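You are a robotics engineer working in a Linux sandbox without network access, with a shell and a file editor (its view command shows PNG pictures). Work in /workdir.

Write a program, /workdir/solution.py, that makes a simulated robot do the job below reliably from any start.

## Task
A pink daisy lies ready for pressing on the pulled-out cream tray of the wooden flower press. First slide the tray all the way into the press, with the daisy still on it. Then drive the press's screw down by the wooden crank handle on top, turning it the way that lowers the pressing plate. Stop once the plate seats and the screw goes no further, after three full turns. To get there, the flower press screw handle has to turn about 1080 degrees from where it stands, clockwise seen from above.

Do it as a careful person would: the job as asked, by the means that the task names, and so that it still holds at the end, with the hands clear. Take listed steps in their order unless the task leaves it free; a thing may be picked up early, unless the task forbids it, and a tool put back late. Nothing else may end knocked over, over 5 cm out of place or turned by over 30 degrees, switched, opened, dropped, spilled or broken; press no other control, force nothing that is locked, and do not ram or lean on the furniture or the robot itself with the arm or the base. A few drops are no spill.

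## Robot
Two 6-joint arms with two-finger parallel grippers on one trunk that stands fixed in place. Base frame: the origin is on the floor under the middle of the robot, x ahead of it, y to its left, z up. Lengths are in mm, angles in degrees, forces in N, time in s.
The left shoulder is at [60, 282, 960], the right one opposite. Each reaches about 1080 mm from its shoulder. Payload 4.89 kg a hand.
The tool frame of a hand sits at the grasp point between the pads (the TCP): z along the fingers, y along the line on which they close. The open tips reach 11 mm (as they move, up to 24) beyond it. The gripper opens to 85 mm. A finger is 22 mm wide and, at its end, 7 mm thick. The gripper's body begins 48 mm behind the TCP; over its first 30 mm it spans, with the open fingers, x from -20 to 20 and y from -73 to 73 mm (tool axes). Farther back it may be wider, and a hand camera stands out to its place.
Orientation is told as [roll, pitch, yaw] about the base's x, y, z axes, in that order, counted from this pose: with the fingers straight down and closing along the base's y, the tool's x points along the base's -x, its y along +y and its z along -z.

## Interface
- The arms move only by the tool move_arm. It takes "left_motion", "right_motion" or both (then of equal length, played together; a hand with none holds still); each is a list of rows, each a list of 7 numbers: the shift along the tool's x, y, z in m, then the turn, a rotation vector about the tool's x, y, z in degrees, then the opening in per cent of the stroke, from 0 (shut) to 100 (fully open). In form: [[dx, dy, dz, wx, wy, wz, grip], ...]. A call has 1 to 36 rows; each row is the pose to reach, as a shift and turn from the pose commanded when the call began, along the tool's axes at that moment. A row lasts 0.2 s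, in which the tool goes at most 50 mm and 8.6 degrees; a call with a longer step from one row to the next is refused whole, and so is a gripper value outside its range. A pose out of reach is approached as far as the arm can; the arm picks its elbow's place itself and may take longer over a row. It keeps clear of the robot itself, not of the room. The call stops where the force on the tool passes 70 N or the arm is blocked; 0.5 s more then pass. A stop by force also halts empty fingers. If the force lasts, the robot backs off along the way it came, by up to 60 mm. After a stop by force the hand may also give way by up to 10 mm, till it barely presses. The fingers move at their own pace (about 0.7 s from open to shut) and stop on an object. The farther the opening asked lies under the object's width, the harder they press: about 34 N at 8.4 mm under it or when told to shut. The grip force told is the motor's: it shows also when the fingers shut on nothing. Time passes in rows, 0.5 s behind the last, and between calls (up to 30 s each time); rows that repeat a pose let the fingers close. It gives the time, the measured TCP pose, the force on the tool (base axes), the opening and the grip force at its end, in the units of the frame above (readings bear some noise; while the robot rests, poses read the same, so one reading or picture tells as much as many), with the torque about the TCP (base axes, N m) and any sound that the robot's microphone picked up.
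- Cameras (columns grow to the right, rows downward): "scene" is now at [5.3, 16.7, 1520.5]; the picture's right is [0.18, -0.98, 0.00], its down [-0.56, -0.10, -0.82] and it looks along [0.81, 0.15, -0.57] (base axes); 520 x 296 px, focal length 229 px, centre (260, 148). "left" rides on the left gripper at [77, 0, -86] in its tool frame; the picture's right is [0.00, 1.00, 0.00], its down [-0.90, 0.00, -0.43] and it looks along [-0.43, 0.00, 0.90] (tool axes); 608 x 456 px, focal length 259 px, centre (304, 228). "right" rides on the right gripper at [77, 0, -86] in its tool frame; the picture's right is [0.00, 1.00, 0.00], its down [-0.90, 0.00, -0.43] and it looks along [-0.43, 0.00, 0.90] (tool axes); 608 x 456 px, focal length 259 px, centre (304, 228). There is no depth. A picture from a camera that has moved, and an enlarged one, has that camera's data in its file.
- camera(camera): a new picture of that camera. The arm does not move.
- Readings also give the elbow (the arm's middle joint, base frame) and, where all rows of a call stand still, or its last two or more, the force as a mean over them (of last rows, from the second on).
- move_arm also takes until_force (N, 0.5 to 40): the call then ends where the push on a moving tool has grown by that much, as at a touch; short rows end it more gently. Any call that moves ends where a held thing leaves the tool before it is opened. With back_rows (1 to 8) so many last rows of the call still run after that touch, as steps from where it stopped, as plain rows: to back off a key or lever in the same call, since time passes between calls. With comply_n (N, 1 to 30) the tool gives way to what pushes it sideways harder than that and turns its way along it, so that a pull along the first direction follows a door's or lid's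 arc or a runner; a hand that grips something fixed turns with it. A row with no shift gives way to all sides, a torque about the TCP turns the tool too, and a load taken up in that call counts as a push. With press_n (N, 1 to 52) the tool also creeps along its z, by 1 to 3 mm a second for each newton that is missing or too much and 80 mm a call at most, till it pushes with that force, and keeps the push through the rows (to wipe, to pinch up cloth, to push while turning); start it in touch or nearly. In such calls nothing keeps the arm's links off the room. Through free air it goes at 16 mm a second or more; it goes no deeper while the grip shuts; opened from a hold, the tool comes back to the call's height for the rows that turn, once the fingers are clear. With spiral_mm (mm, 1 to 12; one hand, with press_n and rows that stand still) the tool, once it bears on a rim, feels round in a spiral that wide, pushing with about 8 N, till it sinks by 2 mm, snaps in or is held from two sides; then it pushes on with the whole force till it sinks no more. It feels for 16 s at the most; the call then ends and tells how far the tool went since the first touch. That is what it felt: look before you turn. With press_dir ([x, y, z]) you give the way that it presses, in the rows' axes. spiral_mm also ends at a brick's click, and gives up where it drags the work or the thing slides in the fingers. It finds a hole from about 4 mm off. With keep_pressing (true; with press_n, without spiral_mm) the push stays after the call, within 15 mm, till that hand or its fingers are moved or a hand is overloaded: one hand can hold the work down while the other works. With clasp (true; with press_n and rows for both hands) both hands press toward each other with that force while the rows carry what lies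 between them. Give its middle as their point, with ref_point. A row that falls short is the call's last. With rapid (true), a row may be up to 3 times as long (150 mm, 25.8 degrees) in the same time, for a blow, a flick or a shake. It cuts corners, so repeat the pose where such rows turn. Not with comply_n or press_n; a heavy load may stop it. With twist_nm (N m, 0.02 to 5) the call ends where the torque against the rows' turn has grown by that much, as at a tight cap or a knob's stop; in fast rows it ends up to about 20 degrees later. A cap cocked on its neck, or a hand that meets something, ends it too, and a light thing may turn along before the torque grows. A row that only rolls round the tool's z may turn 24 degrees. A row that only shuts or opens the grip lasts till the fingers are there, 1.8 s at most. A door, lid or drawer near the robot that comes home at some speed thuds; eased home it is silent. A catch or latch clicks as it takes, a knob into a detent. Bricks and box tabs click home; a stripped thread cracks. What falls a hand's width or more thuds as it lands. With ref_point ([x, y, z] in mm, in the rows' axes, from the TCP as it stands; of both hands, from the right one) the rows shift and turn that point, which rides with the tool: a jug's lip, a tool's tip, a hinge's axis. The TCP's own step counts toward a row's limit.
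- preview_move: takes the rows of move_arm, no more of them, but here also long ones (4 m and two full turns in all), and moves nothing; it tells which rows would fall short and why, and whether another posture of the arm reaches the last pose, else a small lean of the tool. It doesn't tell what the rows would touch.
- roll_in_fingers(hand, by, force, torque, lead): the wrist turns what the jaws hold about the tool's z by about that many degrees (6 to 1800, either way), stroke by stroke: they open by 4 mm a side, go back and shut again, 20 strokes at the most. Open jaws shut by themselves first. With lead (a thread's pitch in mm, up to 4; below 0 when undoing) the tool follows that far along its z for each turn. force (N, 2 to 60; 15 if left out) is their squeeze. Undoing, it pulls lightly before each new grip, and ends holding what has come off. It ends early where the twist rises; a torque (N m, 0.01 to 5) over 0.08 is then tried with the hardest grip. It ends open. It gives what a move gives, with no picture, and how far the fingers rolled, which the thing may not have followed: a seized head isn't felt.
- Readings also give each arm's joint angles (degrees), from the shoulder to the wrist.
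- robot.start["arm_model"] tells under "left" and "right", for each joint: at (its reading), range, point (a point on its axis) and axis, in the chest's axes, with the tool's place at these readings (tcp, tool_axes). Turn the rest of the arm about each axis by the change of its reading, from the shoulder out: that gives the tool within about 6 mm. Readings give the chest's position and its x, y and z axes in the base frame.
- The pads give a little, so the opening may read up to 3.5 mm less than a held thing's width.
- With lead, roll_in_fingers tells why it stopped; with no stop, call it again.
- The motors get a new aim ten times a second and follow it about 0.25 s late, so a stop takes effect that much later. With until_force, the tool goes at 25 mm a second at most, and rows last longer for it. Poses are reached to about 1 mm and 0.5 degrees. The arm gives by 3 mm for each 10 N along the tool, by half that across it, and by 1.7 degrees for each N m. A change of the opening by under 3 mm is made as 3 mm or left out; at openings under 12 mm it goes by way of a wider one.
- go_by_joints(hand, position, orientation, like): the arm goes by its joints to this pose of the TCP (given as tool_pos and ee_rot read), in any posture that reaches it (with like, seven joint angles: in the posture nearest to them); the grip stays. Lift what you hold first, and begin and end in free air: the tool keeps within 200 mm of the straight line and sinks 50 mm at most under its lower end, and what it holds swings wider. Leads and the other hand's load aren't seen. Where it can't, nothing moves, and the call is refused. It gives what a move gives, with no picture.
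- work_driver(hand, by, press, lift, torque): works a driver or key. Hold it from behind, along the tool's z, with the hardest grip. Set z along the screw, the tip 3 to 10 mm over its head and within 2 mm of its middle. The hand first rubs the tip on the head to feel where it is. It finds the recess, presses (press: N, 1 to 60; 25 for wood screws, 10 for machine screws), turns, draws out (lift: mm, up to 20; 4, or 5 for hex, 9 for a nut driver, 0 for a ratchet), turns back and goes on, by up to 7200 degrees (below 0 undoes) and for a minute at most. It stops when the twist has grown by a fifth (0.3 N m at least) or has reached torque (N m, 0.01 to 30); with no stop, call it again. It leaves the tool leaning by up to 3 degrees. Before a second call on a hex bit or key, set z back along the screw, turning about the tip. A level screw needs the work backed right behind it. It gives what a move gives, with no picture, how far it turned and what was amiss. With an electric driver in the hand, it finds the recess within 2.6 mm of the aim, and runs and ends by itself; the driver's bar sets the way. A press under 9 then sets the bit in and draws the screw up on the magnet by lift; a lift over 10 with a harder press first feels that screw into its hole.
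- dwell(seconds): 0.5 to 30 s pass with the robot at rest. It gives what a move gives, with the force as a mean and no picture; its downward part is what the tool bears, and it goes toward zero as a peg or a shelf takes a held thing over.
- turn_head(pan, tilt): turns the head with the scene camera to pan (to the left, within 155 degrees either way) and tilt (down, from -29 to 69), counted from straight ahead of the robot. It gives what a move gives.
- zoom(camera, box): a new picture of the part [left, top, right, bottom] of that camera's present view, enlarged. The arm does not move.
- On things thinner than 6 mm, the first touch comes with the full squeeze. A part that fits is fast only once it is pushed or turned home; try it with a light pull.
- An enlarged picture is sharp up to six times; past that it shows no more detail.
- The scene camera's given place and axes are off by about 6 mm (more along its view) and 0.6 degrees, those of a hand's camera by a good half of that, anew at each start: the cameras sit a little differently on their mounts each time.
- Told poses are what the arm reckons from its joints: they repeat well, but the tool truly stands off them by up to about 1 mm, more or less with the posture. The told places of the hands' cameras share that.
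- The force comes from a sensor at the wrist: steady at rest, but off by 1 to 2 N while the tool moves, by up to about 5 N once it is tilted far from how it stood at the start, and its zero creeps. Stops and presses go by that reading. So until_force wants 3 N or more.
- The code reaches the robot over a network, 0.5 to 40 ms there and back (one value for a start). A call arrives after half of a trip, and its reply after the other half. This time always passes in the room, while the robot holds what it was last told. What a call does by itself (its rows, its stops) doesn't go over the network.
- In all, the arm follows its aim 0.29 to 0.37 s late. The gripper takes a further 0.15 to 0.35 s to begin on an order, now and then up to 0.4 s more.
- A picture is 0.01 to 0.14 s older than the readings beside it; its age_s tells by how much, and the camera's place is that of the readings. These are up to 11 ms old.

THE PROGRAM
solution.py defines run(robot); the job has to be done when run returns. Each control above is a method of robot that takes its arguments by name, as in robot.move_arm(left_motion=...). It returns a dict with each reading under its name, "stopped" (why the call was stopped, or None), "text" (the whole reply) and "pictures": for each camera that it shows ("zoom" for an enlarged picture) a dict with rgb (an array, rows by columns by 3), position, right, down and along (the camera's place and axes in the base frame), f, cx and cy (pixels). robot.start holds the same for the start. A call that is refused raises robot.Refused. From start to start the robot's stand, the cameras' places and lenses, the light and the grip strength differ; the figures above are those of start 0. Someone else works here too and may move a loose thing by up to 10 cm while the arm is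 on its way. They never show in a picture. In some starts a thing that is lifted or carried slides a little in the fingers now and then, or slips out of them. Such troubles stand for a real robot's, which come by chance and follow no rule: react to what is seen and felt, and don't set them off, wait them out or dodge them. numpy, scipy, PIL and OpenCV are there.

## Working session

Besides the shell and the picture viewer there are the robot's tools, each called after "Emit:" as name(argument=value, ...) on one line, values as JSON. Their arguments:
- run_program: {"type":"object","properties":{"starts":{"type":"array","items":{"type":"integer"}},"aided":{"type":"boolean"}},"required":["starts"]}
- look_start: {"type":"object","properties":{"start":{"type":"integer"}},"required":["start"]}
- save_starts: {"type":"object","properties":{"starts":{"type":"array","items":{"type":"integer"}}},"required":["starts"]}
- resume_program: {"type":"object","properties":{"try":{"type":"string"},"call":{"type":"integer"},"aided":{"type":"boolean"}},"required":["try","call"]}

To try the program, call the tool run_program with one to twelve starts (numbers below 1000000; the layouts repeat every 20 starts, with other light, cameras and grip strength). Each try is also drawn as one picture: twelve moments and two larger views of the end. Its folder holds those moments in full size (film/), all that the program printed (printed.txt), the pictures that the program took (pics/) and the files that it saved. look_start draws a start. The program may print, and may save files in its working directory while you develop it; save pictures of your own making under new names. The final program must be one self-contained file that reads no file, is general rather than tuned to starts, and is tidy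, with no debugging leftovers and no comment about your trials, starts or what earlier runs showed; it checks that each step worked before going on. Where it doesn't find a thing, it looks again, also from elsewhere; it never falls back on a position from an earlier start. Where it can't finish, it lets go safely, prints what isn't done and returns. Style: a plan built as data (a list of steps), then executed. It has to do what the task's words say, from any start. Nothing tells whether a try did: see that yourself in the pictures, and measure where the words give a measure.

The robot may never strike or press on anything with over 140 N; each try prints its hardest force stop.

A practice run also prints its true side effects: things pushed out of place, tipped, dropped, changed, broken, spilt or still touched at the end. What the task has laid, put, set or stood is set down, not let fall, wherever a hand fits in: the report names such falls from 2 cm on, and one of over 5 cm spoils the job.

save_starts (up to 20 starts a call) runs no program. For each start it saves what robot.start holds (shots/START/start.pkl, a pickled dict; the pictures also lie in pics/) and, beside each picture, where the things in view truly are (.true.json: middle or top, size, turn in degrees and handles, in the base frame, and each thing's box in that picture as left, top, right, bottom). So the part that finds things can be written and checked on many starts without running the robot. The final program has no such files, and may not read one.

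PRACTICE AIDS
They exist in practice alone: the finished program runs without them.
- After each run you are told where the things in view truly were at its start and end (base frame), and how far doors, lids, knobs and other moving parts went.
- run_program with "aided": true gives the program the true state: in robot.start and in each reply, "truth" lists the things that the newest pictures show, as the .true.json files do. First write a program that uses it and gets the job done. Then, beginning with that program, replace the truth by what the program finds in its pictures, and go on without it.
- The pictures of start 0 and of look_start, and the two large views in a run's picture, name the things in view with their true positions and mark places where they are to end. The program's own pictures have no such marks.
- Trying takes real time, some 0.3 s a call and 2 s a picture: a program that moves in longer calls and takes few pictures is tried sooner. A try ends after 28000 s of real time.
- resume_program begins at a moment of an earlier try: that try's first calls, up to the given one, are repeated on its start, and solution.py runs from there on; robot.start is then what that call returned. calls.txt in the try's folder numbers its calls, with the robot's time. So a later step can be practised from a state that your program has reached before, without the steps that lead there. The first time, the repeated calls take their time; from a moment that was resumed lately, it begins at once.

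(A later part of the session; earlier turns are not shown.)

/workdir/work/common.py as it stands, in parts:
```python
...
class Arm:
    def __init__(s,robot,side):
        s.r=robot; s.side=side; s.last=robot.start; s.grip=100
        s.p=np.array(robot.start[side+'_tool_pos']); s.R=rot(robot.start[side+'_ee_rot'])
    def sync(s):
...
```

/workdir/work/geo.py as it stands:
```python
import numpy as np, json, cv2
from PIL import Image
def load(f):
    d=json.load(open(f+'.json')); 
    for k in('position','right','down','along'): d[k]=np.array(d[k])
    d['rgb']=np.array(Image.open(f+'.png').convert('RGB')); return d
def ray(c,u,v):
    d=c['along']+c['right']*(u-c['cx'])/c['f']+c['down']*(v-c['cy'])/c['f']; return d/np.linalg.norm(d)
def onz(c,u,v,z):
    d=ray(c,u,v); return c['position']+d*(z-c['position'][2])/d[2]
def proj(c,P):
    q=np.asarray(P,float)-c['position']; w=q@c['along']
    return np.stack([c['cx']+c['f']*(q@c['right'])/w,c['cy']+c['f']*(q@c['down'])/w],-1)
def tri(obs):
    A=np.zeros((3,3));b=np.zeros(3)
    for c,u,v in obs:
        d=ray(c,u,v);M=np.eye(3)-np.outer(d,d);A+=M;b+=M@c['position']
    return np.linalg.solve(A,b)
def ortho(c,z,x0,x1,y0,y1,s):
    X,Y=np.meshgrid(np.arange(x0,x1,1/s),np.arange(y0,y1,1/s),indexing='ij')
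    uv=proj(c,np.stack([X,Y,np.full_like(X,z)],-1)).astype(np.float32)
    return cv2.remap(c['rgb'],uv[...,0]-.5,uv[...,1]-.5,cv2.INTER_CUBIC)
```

View /workdir/work/m.png

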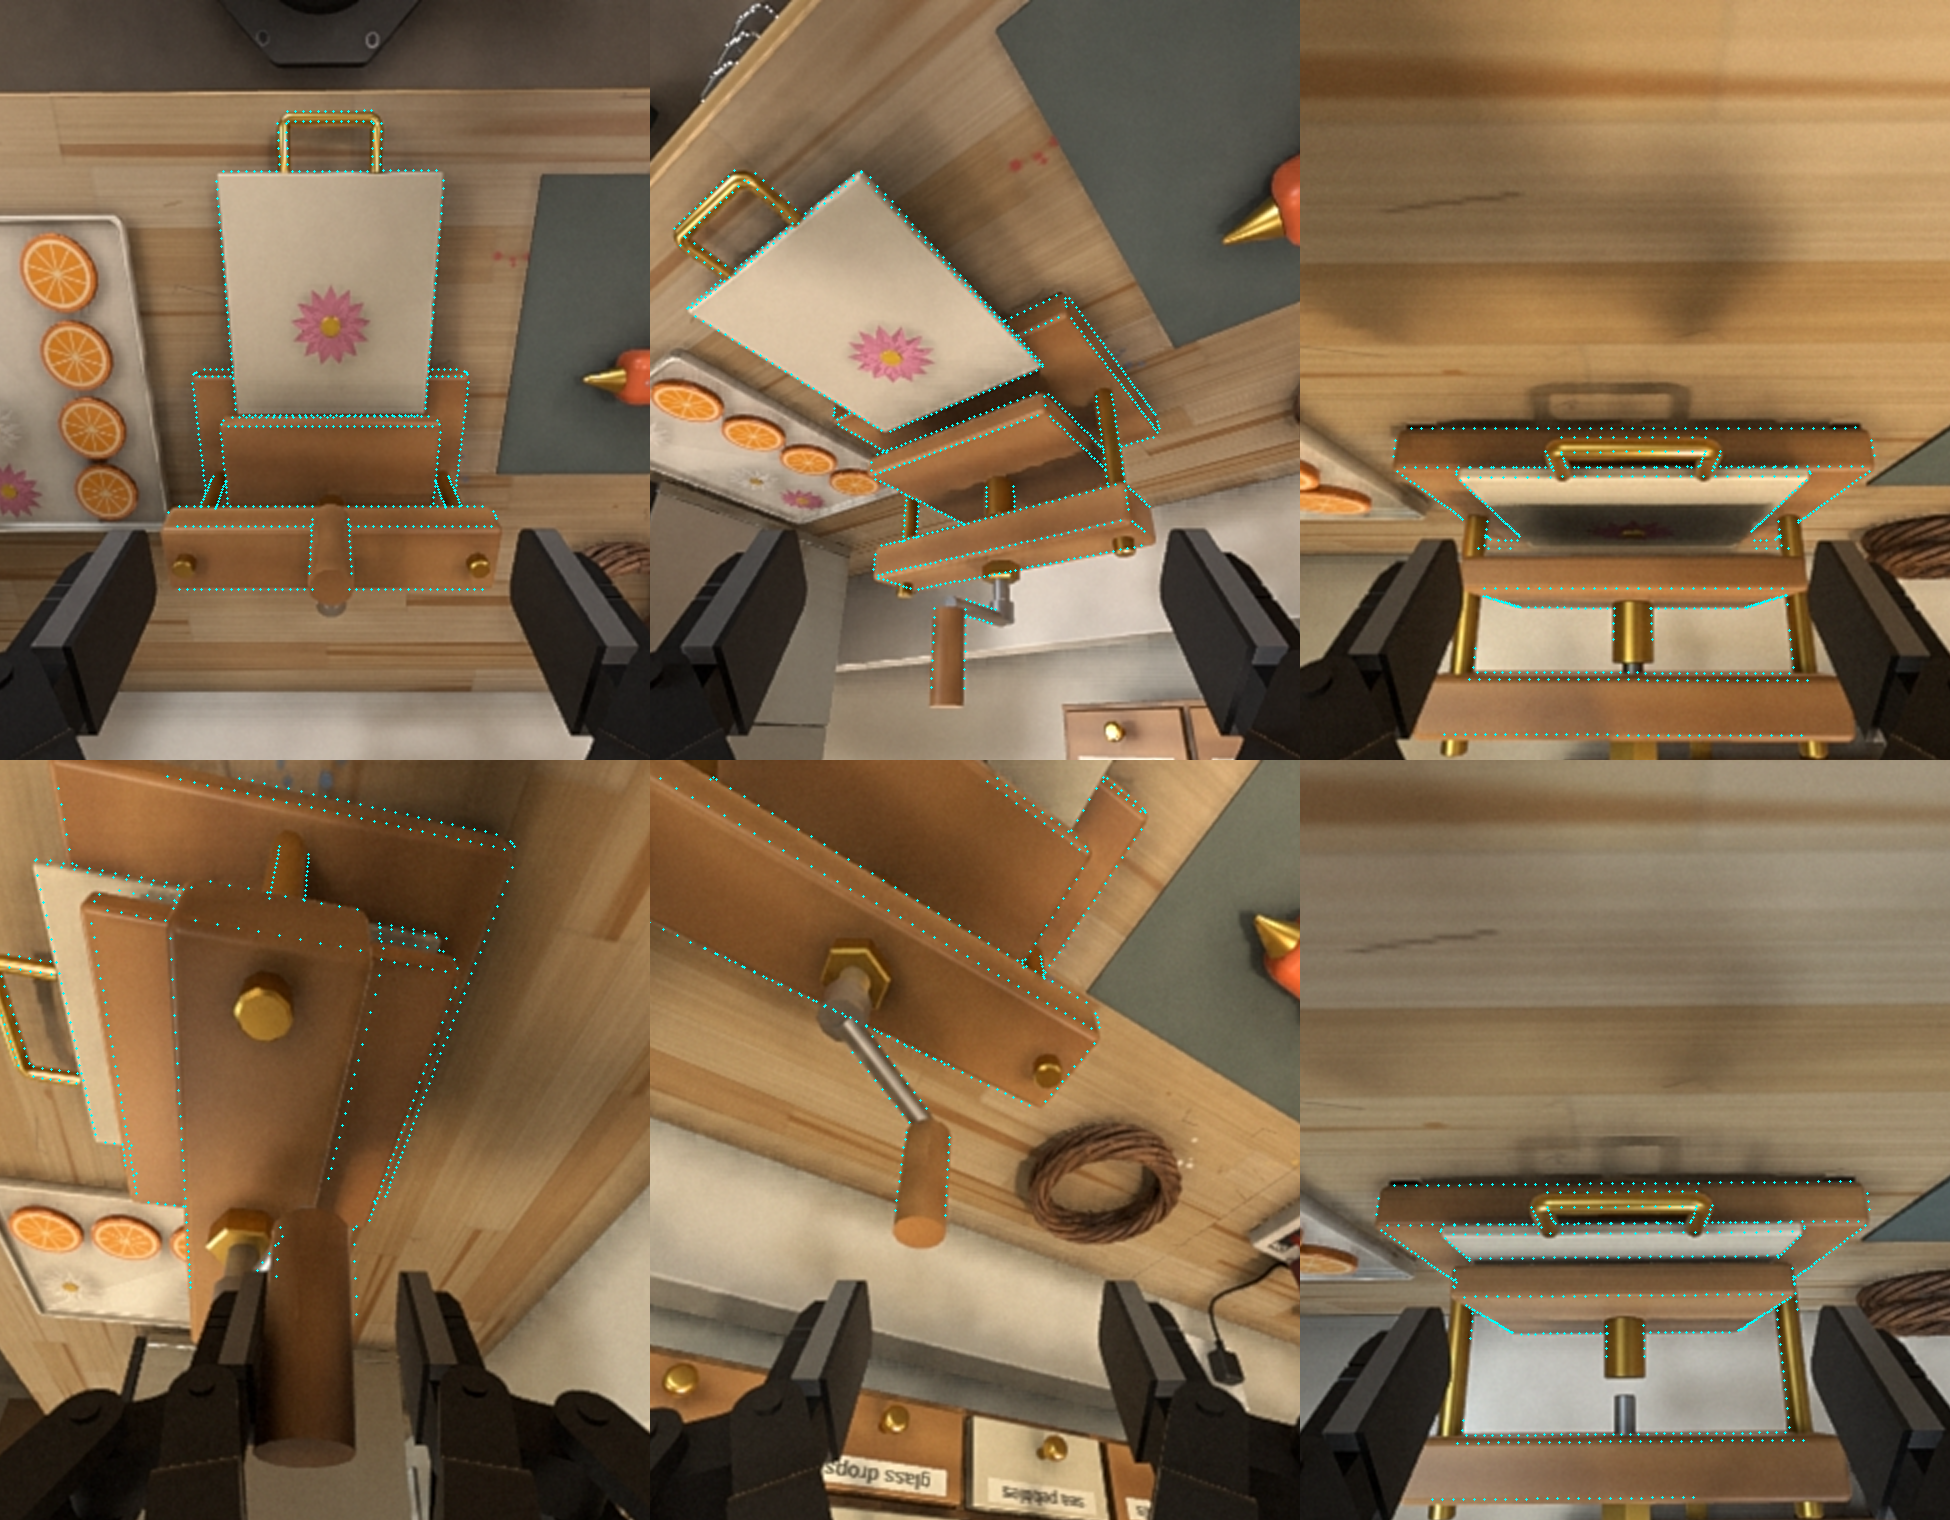

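```bash
cd /workdir; cat > solution.py <<'EOF'
"""Slide the flower press's tray home, then crank the screw down until the plate seats.

The press is found by fitting a model of its edges to the pictures. It stands loose on the
bench and is light, so every contact is made slowly and ends at a few newtons. The crank's
wooden grip does not spin: the jaws hold it loosely and follow it round in half turns.
Lengths are in mm, angles in degrees, forces in N.
"""
from itertools import product
from typing import Callable, NamedTuple

import cv2
import numpy as np
from scipy.spatial.transform import Rotation

# The press in its own frame: origin on the bench under the screw, z up, tray out along -x.
BODY, TRAY, PLATE, CRANK = range(4)
TRAY_TRAVEL, PLATE_TRAVEL, SCREW_TRAVEL = 130.0, 24.0, 1080.0
TRAY_LOW, TRAY_HIGH = (-100, -75, 26), (70, 75, 32)
BAR_X, BAR_Z = -130.0, 29.0
CRANK_RADIUS, GRIP_RADIUS = 60.0, 10.0
DAISY_WIDTH = 55.0
BLOCKS = [  # part, low corner, high corner, rounding of the edges
    (BODY, (-90, -110, 4), (90, 110, 24), 2.5),
    (BODY, (-25, -110, 115), (25, 110, 140), 2.5),
    (TRAY, TRAY_LOW, TRAY_HIGH, 1.5),
    (PLATE, (-69, -80, 57), (69, 80, 76), 2.5),
]
RODS = [  # part, one end, other end, radius
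    (BODY, (0, -95, 24), (0, -95, 115), 6),
    (BODY, (0, 95, 24), (0, 95, 115), 6),
    (TRAY, (BAR_X, -30, BAR_Z), (BAR_X, 30, BAR_Z), 3.5),
    (TRAY, (BAR_X, -30, BAR_Z), (-100, -30, BAR_Z), 3.5),
    (TRAY, (BAR_X, 30, BAR_Z), (-100, 30, BAR_Z), 3.5),
    (PLATE, (0, 0, 76), (0, 0, 103), 11),
    (CRANK, (-CRANK_RADIUS, 0, 182), (-8, 0, 182), 4.5),
    (CRANK, (-CRANK_RADIUS, 0, 186), (-CRANK_RADIUS, 0, 236), GRIP_RADIUS),
]

# The robot.
STROKE, MOST_ROWS = 85.0, 36
SHUT, LOOSE, OPEN = 0.0, 33.0, STROKE
FINGERS_DOWN = np.diag([-1.0, 1.0, -1.0])
PARKING = (350.0, 330.0, 1330.0)
HEAD_POSES = [(0, 38), (0, 52), (30, 40), (-30, 40), (0, 24), (55, 40), (-55, 40)]

# The work, in the press's frame.
PUSH_HEIGHT, PUSH_TILT, PUSH_LEAD = 37.0, 20.0, 18.5   # lead: from the TCP to the bar it touches
CRANK_HEIGHT, CRANK_TILTS = 219.0, (25.0, 35.0, 45.0)
WRIST_SWING = 55.0
CRANK_LAG = np.degrees((LOOSE / 2 - GRIP_RADIUS) / CRANK_RADIUS)
CLEAR_HEIGHT = 300.0
TOUCH, GUARD = 4.5, 6.0
WELL_SEEN = 0.55


class Failed(Exception):
    """A step did not do what it should."""


class Press(NamedTuple):
    """Where the press stands, and how its tray, plate and crank (clockwise) stand in it."""
    x: float
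    y: float
    z: float
    yaw: float = 0.0
    out: float = TRAY_TRAVEL
    drop: float = 0.0
    turn: float = 0.0

    def frames(self):
        """The axes and origins of the four parts in the base frame."""
        axes, origin = about_z(self.yaw), np.array(self[:3])
        return (np.array([axes, axes, axes, about_z(self.yaw - self.turn)]),
                np.array([origin, origin - self.out * axes[:, 0], origin - [0, 0, self.drop], origin]))

    def place(self, point, part=BODY):
        axes, origins = self.frames()
        return np.asarray(point, float) @ axes[part].T + origins[part]

    def apart(self, other):
        """About how far the body's corners lie from those of the other pose."""
        shift = np.linalg.norm(np.subtract(self[:3], other[:3]))
        return shift + 100 * np.radians(abs(wrap(self.yaw - other.yaw)))


def about_z(angle):
    c, s = np.cos(np.radians(angle)), np.sin(np.radians(angle))
    return np.array([[c, -s, 0], [s, c, 0], [0, 0, 1]])


def wrap(angle, period=360.0):
    return (angle + period / 2) % period - period / 2


def unit(vectors):
    return vectors / np.maximum(np.linalg.norm(vectors, axis=-1, keepdims=True), 1e-9)


def tool_axes(tilt, yaw):
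    """Fingers leaning forward by tilt toward the direction yaw, closing level."""
    return Rotation.from_euler("xyz", [0, -tilt, yaw], degrees=True).as_matrix() @ FINGERS_DOWN


# ---------------------------------------------------------------------------- seeing

def sample_edges(spacing=5.0):
    """Points along the model's edges: part, core line, direction, radius, side, two faces."""
    lines, eye, none = [], np.eye(3), np.zeros(3)
    for part, low, high, radius in BLOCKS:
        middle, half = np.add(low, high) / 2, np.subtract(high, low) / 2 - radius
        for axis, first, second in product(range(3), (-1, 1), (-1, 1)):
            faces = first * eye[axis - 1], second * eye[axis - 2]
            centre, reach = middle + half * sum(faces), half * eye[axis]
            lines.append((part, centre - reach, centre + reach, radius, 0, *faces))
    for (part, start, end, radius), side in product(RODS, (-1, 1)):
        lines.append((part, np.array(start, float), np.array(end, float), radius, side, none, none))
    samples = []
    for part, start, end, *rest in lines:
        length = np.linalg.norm(end - start)
        for share in np.arange(4.0, length - 3.0, spacing / (2 if part == CRANK else 1)) / length:
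            samples.append((part, start + share * (end - start), (end - start) / length, *rest))
    return [np.array(column) for column in zip(*samples)]


EDGES = sample_edges()
SOLIDS = ([(part, np.add(low, 0.7 * r), np.subtract(high, 0.7 * r)) for part, low, high, r in BLOCKS]
          + [(part, np.minimum(a, b) - 0.65 * r, np.maximum(a, b) + 0.65 * r) for part, a, b, r in RODS])


class Outline(NamedTuple):
    """The edge points that a camera sees, each in its part's frame."""
    parts: np.ndarray
    points: np.ndarray
    directions: np.ndarray
    contour: np.ndarray

    def only(self, chosen):
        return Outline(*(column[chosen] for column in self))

    def placed(self, press, along=0.0):
        axes, origins = press.frames()
        local = self.points + along * self.directions
        return np.einsum("nij,nj->ni", axes[self.parts], local) + origins[self.parts]


class View:
    """A picture, its camera (set right by the mount's error) and the fingers in its way."""

    def __init__(self, picture, hand=None):
        self.rgb = np.asarray(picture["rgb"], np.float32)
        self.size = np.array(self.rgb.shape[1::-1])
        self.told_eye = np.array(picture["position"], float)
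        self.told_axes = np.column_stack([picture[name] for name in ("right", "down", "along")])
        self.focal, self.centre = picture["f"], np.array([picture["cx"], picture["cy"]])
        self.fingers = hand.solids() if hand else []
        self.set_mount(hand.mount if hand else np.zeros(6))
        smooth = cv2.GaussianBlur(self.rgb, (0, 0), 0.8)
        level = cv2.GaussianBlur(self.rgb, (0, 0), 4.0) + 15
        contrasts = np.float32([[1 / 3, 1 / 3, 1 / 3], [2, 0, -2], [4, -4, 0]]).T
        self.slopes = [cv2.Sobel(smooth, cv2.CV_32F, *order, scale=1 / 8) / level @ contrasts
                       for order in ((1, 0), (0, 1))]

    def set_mount(self, mount):
        self.eye = self.told_eye + self.told_axes @ mount[:3]
        self.axes = self.told_axes @ Rotation.from_rotvec(mount[3:], degrees=True).as_matrix()

    def project(self, points):
        seen = (points - self.eye) @ self.axes
        return self.centre + self.focal * seen[..., :2] / np.maximum(seen[..., 2:], 1.0)

    def rays(self, pixels):
        flat = (pixels - self.centre) / self.focal
        return np.column_stack([flat, np.ones(len(flat))]) @ self.axes.T

    def shows(self, points, press):
        """Which points lie in the picture, hidden neither by the press nor by the fingers."""
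        pixels = self.project(points)
        shown = np.all((pixels > 6) & (pixels < self.size - 6), axis=1)
        frames = list(zip(*press.frames()))
        for axes, origin, low, high in [(*frames[p], a, b) for p, a, b in SOLIDS] + self.fingers:
            start, way = (points - origin) @ axes, (self.eye - points) @ axes + 1e-9
            one, other = (low - start) / way, (high - start) / way
            enters, leaves = np.minimum(one, other).max(1), np.maximum(one, other).min(1)
            shown &= np.maximum(enters, 0) >= np.minimum(leaves, 1)
        return shown

    def outline(self, press):
        parts, core, directions, radius, side, face1, face2 = EDGES
        axes, origins = press.frames()
        sight = np.einsum("pi,pij->pj", self.eye - origins, axes)[parts] - core
        across = unit(np.cross(directions, sight))
        facing1, facing2 = np.sum(sight * face1, 1) > 0, np.sum(sight * face2, 1) > 0
        crease, corner = facing1 & facing2, unit(face1 + face2)
        outward = across * (side + np.sign(np.sum(across * corner, 1)))[:, None]
        points = core + radius[:, None] * np.where(crease[:, None], corner, outward)
        edges = Outline(parts, points, directions, ~crease).only(facing1 | facing2 | (side != 0))
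        return edges.only(self.shows(edges.placed(press), press))

    def trace(self, edges, press):
        """The pixels of edge points, and the directions along and across the edges there."""
        pixels = self.project(edges.placed(press))
        along = unit(self.project(edges.placed(press, 1.0)) - pixels)
        return pixels, along, along[:, ::-1] * [-1, 1]

    def match(self, edges, press, reach):
        """For each edge point: how far off the picture's own edge lies, and how clear it is."""
        pixels, along, across = self.trace(edges, press)
        if not len(pixels):
            return pixels, across, np.zeros(0), np.zeros(0)
        steps = np.arange(-reach - 0.5, reach + 0.6, 0.5)
        slope = 0
        for shift in (-1.5, 0.0, 1.5):
            spots = (pixels + shift * along)[:, None] + steps[:, None] * across[:, None]
            for image, share in zip(self.slopes, across.T):
                slope = slope + read(image, spots) * share[:, None, None] / 3
        profile = np.linalg.norm(slope, axis=2)
        before, here, after = profile[:, :-2], profile[:, 1:-1], profile[:, 2:]
        clarity = (here >= before) * (here >= after) * np.clip((here - 0.02) / 0.06, 0, 1)
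        best = np.arange(len(here)), np.argmax(clarity * np.exp(-1.4 * (steps[1:-1] / reach) ** 2), 1)
        bend = np.minimum(before - 2 * here + after, -1e-6)[best]
        offsets = steps[1:-1][best[1]] + np.clip(0.25 * (before - after)[best] / bend, -0.25, 0.25)
        return pixels, across, offsets, clarity[best]

    def support(self, press, part=None):
        """The share of the model's contour (or of one part's) that the picture bears out."""
        edges = self.outline(press)
        edges = edges.only(edges.contour & ((edges.parts == part) | (part is None)))
        offsets, clarity = self.match(edges, press, 3.0)[2:]
        needed = 120 if part is None else 15
        return np.sum(clarity * np.exp(-(offsets / 2.0) ** 4)) / max(len(clarity), needed)


def read(image, pixels):
    return cv2.remap(image, np.float32(pixels - 0.5), None, cv2.INTER_LINEAR,
                     borderMode=cv2.BORDER_REPLICATE)


def refine(views, press, leeway, reaches=(8, 5, 3, 2), mount=None):
    """Pull the model onto the pictures' edges. With a mount, the camera's error is fitted too.

    leeway gives the likely error of each of the press's numbers that may change.
    """
    spread = [leeway.get(name, 1e-3) for name in Press._fields]
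    start = np.array(press, float)
    values = start.copy()
    if mount is not None:
        spread += [3.5] * 3 + [0.35] * 3
        start, values = np.append(start, np.zeros(6)), np.append(values, mount)
    prior = np.array(spread) ** -2.0

    def posed(view, numbers):
        if mount is not None:
            view.set_mount(numbers[7:])
        return Press(*numbers[:7])

    for reach in reaches:
        found = []
        for view in views:
            edges = view.outline(posed(view, values))
            pixels, across, offsets, clarity = view.match(edges, posed(view, values), reach)
            slopes = [np.sum((view.project(edges.placed(posed(view, values + nudge))) - pixels)
                             * across, 1) * 100 for nudge in np.eye(len(values)) / 100]
            found.append((np.column_stack(slopes), offsets, clarity * np.where(edges.contour, 1, 0.3)))
        slopes, offsets, clarity = (np.concatenate(column) for column in zip(*found))
        step = np.zeros(len(values))
        for _ in range(8):
            misses = (slopes @ step - offsets) / max(0.8, reach / 3)
            weighted = slopes.T * (0.25 * clarity / (1 + misses ** 2))
            step = np.linalg.solve(weighted @ slopes + np.diag(prior),
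                                   weighted @ offsets + prior * (start - values))
        values = values + step
    for view in views:
        press = posed(view, values)
    return press, values[7:]


def search(view, guess, radius, yaws, heights=(0,), keep=6):
    """The poses round the guess whose contours lie best on edges that run the same way."""
    maps = []
    for angle in np.radians(np.arange(0, 180, 15)):
        c, s = np.cos(angle), np.sin(angle)
        across = np.linalg.norm(c * view.slopes[0] + s * view.slopes[1], axis=2)
        along = np.linalg.norm(s * view.slopes[0] - c * view.slopes[1], axis=2)
        strength = np.float32(np.clip((across - 2 * along) / 0.1, 0, 1))
        near = cv2.GaussianBlur(cv2.dilate(strength, np.ones((3, 3))), (0, 0), 1.5)
        maps.append(np.pad(near - cv2.blur(near, (31, 31)), 1))
    maps = np.array(maps)
    line = np.arange(-radius, radius + 1.0, 5.0)
    shifts = np.array([(x, y, 0) for x in line for y in line if np.hypot(x, y) <= radius])
    scored = []
    for yaw, height in product(yaws, heights):
        press = guess._replace(yaw=guess.yaw + yaw, z=guess.z + height)
        edges = view.outline(press)
        edges = edges.only(np.flatnonzero(edges.contour & (edges.parts != CRANK))[::2])
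        across = view.trace(edges, press)[2]
        turned = np.round(np.degrees(np.arctan2(across[:, 1], across[:, 0])) / 15).astype(int) % 12
        pixels = view.project(edges.placed(press) + shifts[:, None])
        pixels = np.clip(pixels + 1, 0, view.size + 1).astype(int)
        scores = maps[turned, pixels[..., 1], pixels[..., 0]].sum(1) / max(len(turned), 60)
        scored += [(scores[i], press._replace(x=press.x + shifts[i, 0], y=press.y + shifts[i, 1]))
                   for i in np.argsort(-scores)[:5]]
    poses = []
    for _, press in sorted(scored, reverse=True):
        if len(poses) < keep and all(press.apart(other) > 12 for other in poses):
            poses.append(press)
    return poses


def best_fit(view, guesses, leeway):
    fits = [refine([view], guess, leeway)[0] for guess in guesses]
    return max(((view.support(press), press) for press in fits), default=(0.0, None))


def scan(view, press, name, part, values):
    """Try one moving part in all its positions and keep the one that the picture bears out."""
    press = max((press._replace(**{name: value}) for value in values),
                key=lambda trial: view.support(trial, part))
    return refine([view], press, {name: 3.0}, reaches=(3, 2))[0]


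def hues(rgb):
    """How much redder and how much bluer than green each pixel is."""
    logs = np.log(cv2.GaussianBlur(rgb, (0, 0), 1.0) + 5)
    return logs[..., 0] - logs[..., 1], logs[..., 2] - logs[..., 1]


def pink_flowers(view):
    """The places of round pink things that lie flat; a daisy's width gives their distance."""
    red, blue = hues(view.rgb)
    mask = np.uint8((red > 0.3) & (red + 2 * blue > 0.35))
    places = []
    for contour in cv2.findContours(mask, cv2.RETR_EXTERNAL, cv2.CHAIN_APPROX_NONE)[0]:
        rays = view.rays(cv2.convexHull(contour)[:, 0] + 0.5)
        if cv2.contourArea(contour) < 40 or rays[:, 2].max() > -0.2:
            continue
        flat = np.float32(rays[:, :2] / -rays[:, 2:])
        middle, radius = cv2.minEnclosingCircle(1000 * flat)
        depth = 1000 * DAISY_WIDTH / (2 * radius)
        if cv2.contourArea(1000 * flat) > 0.7 * np.pi * radius ** 2 and 150 < depth < 1000:
            places.append(view.eye + depth * np.append(np.divide(middle, 1000), -1))
    return places


def pink_on_tray(view, press):
    """The area, in square mm, that shows pink on the tray's top."""
    x, y = (np.arange(low + 4.0, high - 4.0) for low, high in zip(TRAY_LOW[:2], TRAY_HIGH[:2]))
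    grid = np.stack(np.meshgrid(x, y, TRAY_HIGH[2] + 1.0), -1)[:, :, 0]
    points = press.place(grid, TRAY)
    shown = view.shows(points.reshape(-1, 3), press).reshape(grid.shape[:2])
    if not shown.any():
        return 0
    red, blue = (hue - np.median(hue[shown]) for hue in hues(read(view.rgb, view.project(points))))
    return int(np.sum(shown & (red > 0.2) & (blue > 0.08)))


# ---------------------------------------------------------------------------- moving

class Hand:
    """One arm, moved to poses given in the base frame."""

    def __init__(self, robot, side, reading):
        self.robot, self.side = robot, side
        self.outward = 1.0 if side == "left" else -1.0
        self.shoulder = np.array(robot.start["arm_model"][side]["point"][0])
        self.mount = np.zeros(6)
        self.opening = OPEN
        self.take(reading)

    def take(self, reading):
        self.position = np.array(reading[self.side + "_tool_pos"], float)
        turn = Rotation.from_euler("xyz", reading[self.side + "_ee_rot"], degrees=True)
        self.axes = turn.as_matrix() @ FINGERS_DOWN

    def solids(self):
        """Boxes that enclose the palm, the pads and their links."""
        gap = self.opening / 2
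        boxes = [((-14, gap - 3, -30), (14, gap + 14, 26)), ((-22, gap - 6, -80), (22, 80, -12)),
                 ((-38, 0, -150), (38, 80, -50))]
        corners = [np.multiply(box, (1, side, 1)) for box in boxes for side in (-1, 1)]
        return [(self.axes, self.position, pair.min(0), pair.max(0)) for pair in corners]

    def motion(self, poses):
        rows = [[*self.axes.T @ (position - self.position) / 1000,
                 *Rotation.from_matrix(self.axes.T @ axes).as_rotvec(degrees=True),
                 100 * self.opening / STROKE] for position, axes in poses]
        return {self.side + "_motion": np.array(rows).tolist()}

    def reaches(self, poses):
        return "fall short" not in self.robot.preview_move(**self.motion(poses))["text"]

    def follow(self, poses, **options):
        """Go through the poses. Tells whether something stopped the hand."""
        for first in range(0, len(poses), MOST_ROWS):
            reply = self.robot.move_arm(**self.motion(poses[first:first + MOST_ROWS]), **options)
            self.take(reply)
            if reply["stopped"]:
                return True
        return False

    def line(self, position, axes, pace):
        turn = Rotation.from_matrix(self.axes.T @ axes).as_rotvec()
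        way = position - self.position
        count = int(max(np.linalg.norm(way) / pace, np.degrees(np.linalg.norm(turn)) / 7)) + 1
        return [(self.position + share * way, self.axes @ Rotation.from_rotvec(share * turn).as_matrix())
                for share in np.linspace(0, 1, count + 1)[1:]]

    def feel(self, position, pace, force):
        """Go straight toward the position. Tells whether the hand met that force on the way."""
        return self.follow(self.line(position, self.axes, pace), until_force=force)

    def go(self, position, axes=None, opening=None, pace=30.0, **options):
        """Go straight through free air and come to rest."""
        self.opening = self.opening if opening is None else opening
        poses = self.line(np.asarray(position, float), self.axes if axes is None else axes, pace)
        if self.follow(poses + poses[-1:], **options):
            raise Failed("the hand met something on its way")
        if np.linalg.norm(self.position - position) > 8:
            raise Failed("the hand cannot reach its place")

    def go_over(self, position, axes, height):
        """Go with open jaws, keeping to that height at least between rising and sinking."""
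        for corner, turn in ((self.position, self.axes), (position, axes)):
            if corner[2] < height - 20:
                self.go([*corner[:2], height], turn, OPEN)
        self.go(position, axes, OPEN)

    def park(self):
        self.go(np.multiply(PARKING, (1, self.outward, 1)), FINGERS_DOWN, OPEN)

    def look(self):
        reply = self.robot.camera(camera=self.side)
        return View(reply["pictures"][self.side], self)


class Crank:
    """The hand's way round the screw, with the pads across the grip's path.

    Angles count clockwise like the press's turn. The wrist follows through half a turn and
    then swings back about the grip, so that the other pad pushes for the next half.
    """

    def __init__(self, hand, press):
        self.hand, self.press = hand, press
        ahead = np.array(press[:2]) - hand.shoulder[:2]
        self.heading = np.degrees(np.arctan2(ahead[1], ahead[0]))
        self.angle = press.turn
        self.stroke_end = self.angle + (press.yaw - self.angle - self.heading + 90) % 180
        for self.tilt in CRANK_TILTS:
            ends = (self.stroke_end, self.stroke_end + 180)
            if all(hand.reaches([self.pose(end - back, end) for back in range(180, -1, -15)])
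                   for end in ends):
                return
        raise Failed("the crank's circle is out of reach")

    def pose(self, angle, stroke_end=None):
        to_go = (self.stroke_end if stroke_end is None else stroke_end) - angle
        yaw = self.heading + np.clip(to_go - 90, -WRIST_SWING, WRIST_SWING)
        grip = self.press._replace(turn=angle).place((-CRANK_RADIUS, 0, CRANK_HEIGHT), CRANK)
        return grip, tool_axes(self.tilt, yaw)

    def advance(self, goal, pace, force):
        """Turn toward the goal, to the stroke's end at most. Tells whether the force ended it."""
        if self.stroke_end - self.angle < 3:
            self.stroke_end += 180
            self.hand.go(*self.pose(self.angle))
        goal = min(goal, self.stroke_end)
        angles = [self.angle]
        while angles[-1] < goal:
            gently = np.clip((angles[-1] - self.angle) / 5, min(2.0, pace), pace)
            angles.append(min(angles[-1] + gently, goal))
        met = self.hand.follow([self.pose(angle) for angle in angles[1:]], until_force=force)
        x, y, _ = about_z(-self.press.yaw) @ (self.hand.position - self.press[:3])
        self.angle = goal + wrap(np.degrees(np.arctan2(y, -x)) - goal + 90) - 90
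        return met


# ---------------------------------------------------------------------------- the job

class Job:
    """The steps of the job, and what they have found out so far."""

    def __init__(self, robot):
        self.robot = robot
        self.hands = {side: Hand(robot, side, robot.start) for side in ("left", "right")}
        self.hand = self.press = self.crank = self.first_turn = None

    def park_hands(self):
        for hand in self.hands.values():
            hand.park()

    def head_views(self):
        height, width = self.robot.start["pictures"]["scene"]["rgb"].shape[:2]
        box = [width // 4, height // 4, 3 * width // 4, 3 * height // 4]
        for pan, tilt in HEAD_POSES:
            self.robot.turn_head(pan=pan, tilt=tilt)
            yield View(self.robot.zoom(camera="scene", box=box)["pictures"]["zoom"])

    def find_press(self):
        """Look round with the head for the press: near a pink daisy, or near where it just was."""
        leeway = dict(x=20, y=20, z=20, yaw=8)
        for view in self.head_views():
            guesses = [self.press] if self.press else [
                Press(*place + (TRAY_TRAVEL, 0, -TRAY_HIGH[2])) for place in pink_flowers(view)]
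            poses = [pose for guess in guesses
                     for pose in search(view, guess, 160, range(-42, 43, 6), (-40, -20, 0, 20, 40))]
            support, press = best_fit(view, poses, leeway)
            if support > WELL_SEEN:
                self.press = press
                self.hand = self.hand or self.hands["left" if press.y >= 0 else "right"]
                return
        raise Failed("the flower press is nowhere to be seen")

    def stance(self, x, y, z, tilt, yaw=0.0):
        """A pose of the hand, given in the press's frame for the left one."""
        side = self.hand.outward
        return self.press.place((x, side * y, z)), tool_axes(tilt, self.press.yaw + side * yaw)

    def sight_press(self):
        """Find the press anew in the hand's picture. Gives the view and how far off it was."""
        view, before = self.hand.look(), self.press
        leeway = dict(x=10, y=10, z=10, yaw=4, out=3)
        for radius, yaws in ((30, (-4, 0, 4)), (130, range(-36, 37, 4))):
            support, press = best_fit(view, [before] + search(view, before, radius, yaws), leeway)
            if support > WELL_SEEN:
                self.press = press
                return view, press.apart(before)
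        raise Failed("the hand's camera does not show the press")

    def measure_press(self):
        """Fit the press and the camera's mount to views from the side, from above and from low."""
        views, poses = [], []
        for stance in ((-110, 130, CLEAR_HEIGHT, 15, -65), (-200, 0, CLEAR_HEIGHT, 15)):
            self.hand.go_over(*self.stance(*stance), self.press.z + CLEAR_HEIGHT)
            views.append(self.sight_press()[0])
            poses.append(self.press)
        self.press = scan(views[-1], self.press, "out", TRAY, np.arange(0, TRAY_TRAVEL + 1, 2))
        self.hand.go(*self.stance(BAR_X - self.press.out - 45, 0, 100, 30))
        views.append(self.sight_press()[0])
        if any(self.press.apart(pose) > 25 for pose in poses):
            raise Failed("the press has moved between the views")
        self.press, mount = refine(views, self.press, dict(x=20, y=20, z=20, yaw=4, out=3),
                                   (8, 6, 4, 3, 2, 2), self.hand.mount)
        if min(view.support(self.press) for view in views) < WELL_SEEN:
            raise Failed("the views of the press do not agree")
        self.hand.mount = mount
        if max(pink_on_tray(view, self.press) for view in views[1:]) < 300 and self.press.out > 60:
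            raise Failed("the daisy is not on the tray")

    def push_tray(self):
        """Push the tray's bar with the shut fingertips until the tray meets its stop."""
        def behind_bar(out):
            return self.stance(BAR_X - PUSH_LEAD - out, 0, PUSH_HEIGHT, PUSH_TILT)

        start, axes = behind_bar(self.press.out + 22)
        self.hand.go(start + [0, 0, 35], axes, SHUT, pace=8)
        self.hand.go(start, pace=5, until_force=GUARD)
        if self.press.out > 12:
            self.hand.feel(behind_bar(self.press.out - 4)[0], 2.5, GUARD)
            self.hand.feel(behind_bar(8)[0], 5.0, GUARD)
        met = self.hand.feel(behind_bar(-8)[0], 1.0, TOUCH)
        short = (behind_bar(0)[0] - self.hand.position) @ about_z(self.press.yaw)[:, 0]
        self.hand.go(behind_bar(short + 30)[0], pace=8)
        if not met or abs(short) > 6:
            raise Failed("the tray's stop was not felt where it should be")
        self.press = self.press._replace(out=0.0)

    def check_tray(self):
        """Look in under the plate: the tray has to be home and the daisy on it."""
        for stance in ((-190, 0, 90, 45), (-175, 0, 75, 50), (-190, 25, 100, 45, -8)):
            self.hand.go(*self.stance(*stance), OPEN, pace=12)
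            view = self.sight_press()[0]
            self.press = scan(view, self.press, "out", TRAY, np.arange(0, TRAY_TRAVEL + 1, 2))
            if self.press.out > 3:
                raise Failed("the tray is not all the way in")
            if pink_on_tray(view, self.press) > 150:
                return
        raise Failed("the daisy does not show under the plate")

    def sight_crank(self):
        """Look at the press from above, and find how the crank and the plate stand."""
        self.hand.go_over(*self.stance(-140, 0, CLEAR_HEIGHT, 20), self.press.z + CLEAR_HEIGHT)
        view = self.sight_press()[0]
        self.press = scan(view, self.press, "turn", CRANK, self.press.turn + np.arange(-180, 180, 2))
        if view.support(self.press, CRANK) < 0.3:
            raise Failed("the crank does not show")
        return view

    def take_crank(self):
        """Lower the jaws round the wooden grip and close them until they hold it loosely."""
        self.sight_crank()
        if self.first_turn is None:
            self.first_turn = self.press.turn
        self.crank = Crank(self.hand, self.press)
        grip, axes = self.crank.pose(self.press.turn)
        self.hand.go_over(grip - 70 * axes[:, 2], axes, self.press.z + CLEAR_HEIGHT - 20)
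        if self.sight_press()[1] > 6:
            raise Failed("the press has moved under the hand")
        self.hand.go(grip, axes, pace=5, until_force=GUARD)
        self.hand.go(grip, axes, LOOSE)
        self.check_grip(self.crank.angle)

    def check_grip(self, turn):
        """See that the press stands where it stood and that the grip is between the pads."""
        self.press = self.press._replace(
            turn=turn, drop=PLATE_TRAVEL * (turn - self.first_turn) / SCREW_TRAVEL)
        view = self.hand.look()
        seen = refine([view], self.press, dict(x=3, y=3, z=2, yaw=2, turn=4))[0]
        if view.support(seen) < 0.4 or seen.apart(self.crank.press) > 8:
            raise Failed("the press does not stand where it stood")
        if view.support(seen, CRANK) < 0.3 or abs(seen.turn - turn) > 10:
            raise Failed("the grip is not between the pads")

    def turn_crank(self):
        """Crank in half turns until the plate is close to its seat."""
        goal, stalls = self.first_turn + SCREW_TRAVEL - 20, 0
        while self.crank.angle < goal - 3:
            before = self.crank.angle
            self.crank.advance(goal, 6.5, GUARD)
            self.check_grip(self.crank.angle - CRANK_LAG)
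            stalls = stalls + 1 if self.crank.angle - before < 2 else 0
            if stalls == 3:
                raise Failed("the screw is stuck before its third turn is done")

    def seat_plate(self):
        """Creep on until the screw stops, and stops again at the same place."""
        limit, stop = self.first_turn + SCREW_TRAVEL + 60, -np.inf
        for _ in range(12):
            if self.crank.angle > limit - 3:
                break
            if self.crank.advance(limit, 1.2, GUARD):
                if self.crank.angle - stop < 1.5:
                    self.press = self.press._replace(turn=self.crank.angle - CRANK_LAG, drop=PLATE_TRAVEL)
                    self.hand.go(*self.crank.pose(self.crank.angle - CRANK_LAG), pace=2)
                    return
                stop = self.crank.angle
        raise Failed("the screw's stop was not felt")

    def let_go(self):
        """Open the jaws and draw the hand back until it is clear above the press."""
        hand = self.hand
        if hand and hand.position[2] < self.press.z + CLEAR_HEIGHT - 20:
            hand.go(hand.position, opening=OPEN if hand.opening else SHUT)
            hand.go(hand.position - 70 * hand.axes[:, 2], pace=12)
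            hand.go([*hand.position[:2], self.press.z + CLEAR_HEIGHT], opening=OPEN)

    def check_plate(self):
        """See that the crank has made its three turns, the plate is down and the tray is in."""
        view = self.sight_crank()
        self.press = scan(view, self.press, "drop", PLATE, np.arange(0, PLATE_TRAVEL + 1))
        turned = self.press.turn - self.first_turn
        if abs(turned - SCREW_TRAVEL) > 20 or self.press.drop < PLATE_TRAVEL - 4:
            raise Failed("the plate is not down")
        if self.press.out > 4:
            raise Failed("the tray is no longer all the way in")

    def withdraw(self):
        self.let_go()
        if self.hand:
            self.hand.park()


class Step(NamedTuple):
    name: str
    action: Callable
    again_from: Callable = None   # where the plan is taken up again if this step fails


PLAN = [
    Step("clear the view", Job.park_hands),
    Step("find the press", Job.find_press),
    Step("measure the press and see the daisy", Job.measure_press, Job.find_press),
    Step("slide the tray in", Job.push_tray, Job.find_press),
    Step("see the tray home with the daisy", Job.check_tray, Job.find_press),
    Step("take the crank's grip", Job.take_crank, Job.take_crank),
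    Step("turn the crank", Job.turn_crank, Job.take_crank),
    Step("seat the plate", Job.seat_plate, Job.take_crank),
    Step("let go of the crank", Job.let_go),
    Step("see the plate down", Job.check_plate, Job.take_crank),
    Step("take the hand away", Job.withdraw),
]
RETRIES = 8


def run(robot):
    job, index, retries = Job(robot), 0, RETRIES
    while index < len(PLAN):
        step = PLAN[index]
        try:
            step.action(job)
            print("done:", step.name, np.round(job.press or 0, 1), job.hand and job.hand.mount.round(2))
            index += 1
        except (Failed, robot.Refused) as trouble:
            print(f"could not {step.name}: {trouble}")
            try:
                job.withdraw()
            except (Failed, robot.Refused) as hindrance:
                print(f"could not take the hand away: {hindrance}")
                retries = 0
            if not (retries and step.again_from):
                print("not done:", "; ".join(rest.name for rest in PLAN[index:]))
                return
            retries -= 1
            index = [other.action for other in PLAN].index(step.again_from)
    print(f"The tray is in and the plate is seated; the crank turned "
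          f"{job.press.turn - job.first_turn:.0f} degrees.")
EOF
cat > work/t1.py <<'EOF'
import sys,time,pickle,json; sys.path[:0]=['/workdir','/workdir/work']
import numpy as np, solution as S
from geo import load
for f,tr in [('002_start0/pics/002_zoom',(694,20)),('006_start8/pics/006_zoom',(694,20)),('006_start1/pics/005_zoom',(744,70))]:
    v=S.View(load('/workdir/runs/'+f)); t=time.time()
    fl=S.pink_flowers(v); print(f,tr,np.round(fl))
    for p in fl:
        g=S.Press(*p+(130,0,-32))
        ps=S.search(v,g,160,range(-42,43,6),(-40,-20,0,20,40))
        for q in ps:
            r=S.refine([v],q,dict(x=20,y=20,z=20,yaw=8))[0]
            print('   ',np.round(q[:4]),np.round(r[:4],1),round(v.support(r),2))
    print(time.time()-t)
EOF
python3 work/t1.py
```

```text
002_start0/pics/002_zoom (694, 20) [[ 636.   11.  856.]
 [ 833. -336.  806.]]
    [751.  21. 824.   0.] [7.500e+02 2.260e+01 8.263e+02 4.000e-01] 0.53
    [751.  16. 864.   0.] [7.370e+02 1.550e+01 8.742e+02 3.000e-01] 0.6
    [751.   1. 824.   0.] [ 7.515e+02 -1.000e-01  8.242e+02 -4.000e-01] 0.52
    [771.  21. 844.   0.] [7.622e+02 1.990e+01 8.525e+02 7.000e-01] 0.52
    [771.   1. 844.   0.] [758.    2.3 856.7  -0.9] 0.55
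    [731.   1. 844.   0.] [ 7.359e+02  2.800e+00  8.411e+02 -2.000e-01] 0.51
    [ 913. -236.  794.    0.] [ 9.063e+02 -2.351e+02  7.987e+02  2.000e-01] 0.45
    [ 978. -246.  734.    0.] [ 9.751e+02 -2.494e+02  7.322e+02  7.000e-01] 0.45
    [ 943. -241.  774.    0.] [ 9.511e+02 -2.413e+02  7.706e+02  3.000e-01] 0.43
    [ 883. -231.  814.    0.] [ 8.704e+02 -2.291e+02  8.274e+02 -2.000e-01] 0.44
    [ 953. -246.  754.    0.] [ 9.557e+02 -2.452e+02  7.491e+02  7.000e-01] 0.45
    [ 928. -241.  774.    0.] [ 9.434e+02 -2.435e+02  7.602e+02  2.000e-01] 0.46
7.39198899269104
006_start8/pics/006_zoom (694, 20) [[ 639.   18.  854.]
 [ 841. -334.  793.]]
    [754.  28. 822.   0.] [ 7.579e+02  2.800e+01  8.178e+02 -3.000e-01] 0.52
    [754.  23. 862.   0.] [739.   19.1 871.4   1.8] 0.56
    [754.   3. 822.   0.] [757.1   3.6 818.2  -1.2] 0.53
    [799.  28. 822.   0.] [7.902e+02 2.830e+01 8.289e+02 6.000e-01] 0.47
    [779.   3. 802.   0.] [758.6   3.5 817.   -1.2] 0.53
    [779.  28. 842.   0.] [7.667e+02 2.430e+01 8.515e+02 5.000e-01] 0.51
    [ 986. -244.  721.    0.] [ 9.893e+02 -2.458e+02  7.155e+02  4.000e-01] 0.43
    [ 961. -239.  741.    0.] [ 9.655e+02 -2.418e+02  7.346e+02  7.000e-01] 0.44
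    [ 896. -229.  801.    0.] [ 883.1 -226.3  812.8   -0. ] 0.41
    [ 946. -234.  761.    0.] [ 923.1 -233.3  780.6   -0. ] 0.42
    [ 921. -234.  781.    0.] [ 9.158e+02 -2.320e+02  7.861e+02  1.000e-01] 0.43
    [ 881. -229.  801.    0.] [ 8.682e+02 -2.257e+02  8.150e+02 -1.000e-01] 0.41
6.920255184173584
006_start1/pics/005_zoom (744, 70) [[ 758.   84.  794.]
 [1001. -290.  718.]]
    [903.  64. 762.   0.] [ 8.921e+02  6.520e+01  7.706e+02 -5.000e-01] 0.48
    [923.  64. 742.   0.] [ 9.322e+02  6.410e+01  7.361e+02 -7.000e-01] 0.45
    [833.  64. 802.   0.] [828.3  66.9 805.6  -0. ] 0.56
    [833.  89. 802.   0.] [ 8.275e+02  8.830e+01  8.062e+02 -1.000e-01] 0.54
    [903. 104. 762.   0.] [889.4 100.2 772.5   1.2] 0.5
    [933.  64. 762.   0.] [ 9.345e+02  6.510e+01  7.607e+02 -5.000e-01] 0.46
    [1126. -135.  666.    0.] [1134.9 -138.9  657.1   -2.1] 0.48
    [1076. -140.  706.   -6.] [1072.2 -137.8  709.1   -5.7] 0.42
    [1151. -135.  646.    0.] [1144.6 -139.2  650.4   -1.7] 0.49
    [1101. -145.  686.   -6.] [1113.  -142.9  674.4   -4.9] 0.45
    [1096. -135.  686.    0.] [1123.7 -139.1  665.1   -2.3] 0.48
    [1126. -165.  666.    6.] [1132.7 -163.7  660.4    5.2] 0.44
7.177618741989136
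```

```bash
cd /workdir; cp solution.py work/sol_v1.py; cat > work/collect_tail.py <<'EOF'


# ---- data collection with the truth
import pickle
def run(robot):
    data=[]; T={}
    def upd(r):
        for t in r.get('truth',[]): T[t['name']+('' if 'daisy' not in t['name'] or t['centre'][2]>920 else ' other')]=t
    def state():
        h=T['flower press screw handle']; tr=T['flower press blotter tray']
        yaw=np.degrees(np.arctan2(-tr['axis'][1],-tr['axis'][0]))
        return Press(h['pivot'][0],h['pivot'][1],h['pivot'][2]-171,yaw,tr['now'],h['now']*23.5/1080,h['now'])
    def snap(tag):
        r=robot.camera(camera=hand.side); upd(r)
        data.append(dict(tag=tag,pic=r['pictures'][hand.side],pos=hand.position,axes=hand.axes,opening=hand.opening,press=tuple(state())))
        job.press=state(); print(tag,np.round(job.press,1).tolist(),T.get('pink daisy',{}).get('centre'))
    upd(robot.start); job=Job(robot); job.park_hands()
    for pan,tilt in ((0,38),):
        robot.turn_head(pan=pan,tilt=tilt); r=robot.zoom(camera='scene',box=[130,74,390,222]); upd(r)
        data.append(dict(tag='head',pic=r['pictures']['zoom'],press=tuple(state())))
    job.press=state(); hand=job.hand=job.hands['left']
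    for tag,st in (('side',(-110,130,CLEAR_HEIGHT,15,-65)),('top',(-200,0,CLEAR_HEIGHT,15))):
        hand.go_over(*job.stance(*st),job.press.z+CLEAR_HEIGHT); snap(tag)
    hand.go(*job.stance(-305,0,100,30)); snap('low')
    job.push_tray()
    hand.go(*job.stance(-190,0,90,45),OPEN,pace=12); snap('under')
    hand.go_over(*job.stance(-140,0,CLEAR_HEIGHT,20),job.press.z+CLEAR_HEIGHT); snap('above')
    job.first_turn=0; job.crank=cr=Crank(hand,job.press); print('tilt',cr.tilt)
    grip,axes=cr.pose(0); hand.go_over(grip-70*axes[:,2],axes,job.press.z+CLEAR_HEIGHT-20); snap('hover')
    hand.go(grip,axes,pace=5,until_force=GUARD); hand.go(grip,axes,LOOSE); snap('held')
    while cr.angle<1057:
        m=cr.advance(1060,6.5,GUARD); print(m,cr.angle)
        if cr.angle<400 or cr.angle>900: snap('stroke')
    job.seat_plate(); print(cr.angle); job.let_go()
    hand.go_over(*job.stance(-140,0,CLEAR_HEIGHT,20),job.press.z+CLEAR_HEIGHT); snap('end')
    job.withdraw()
    pickle.dump(data,open('data.pkl','wb'))
EOF
cat work/sol_v1.py work/collect_tail.py > solution.py
```

```text
(no output)
```

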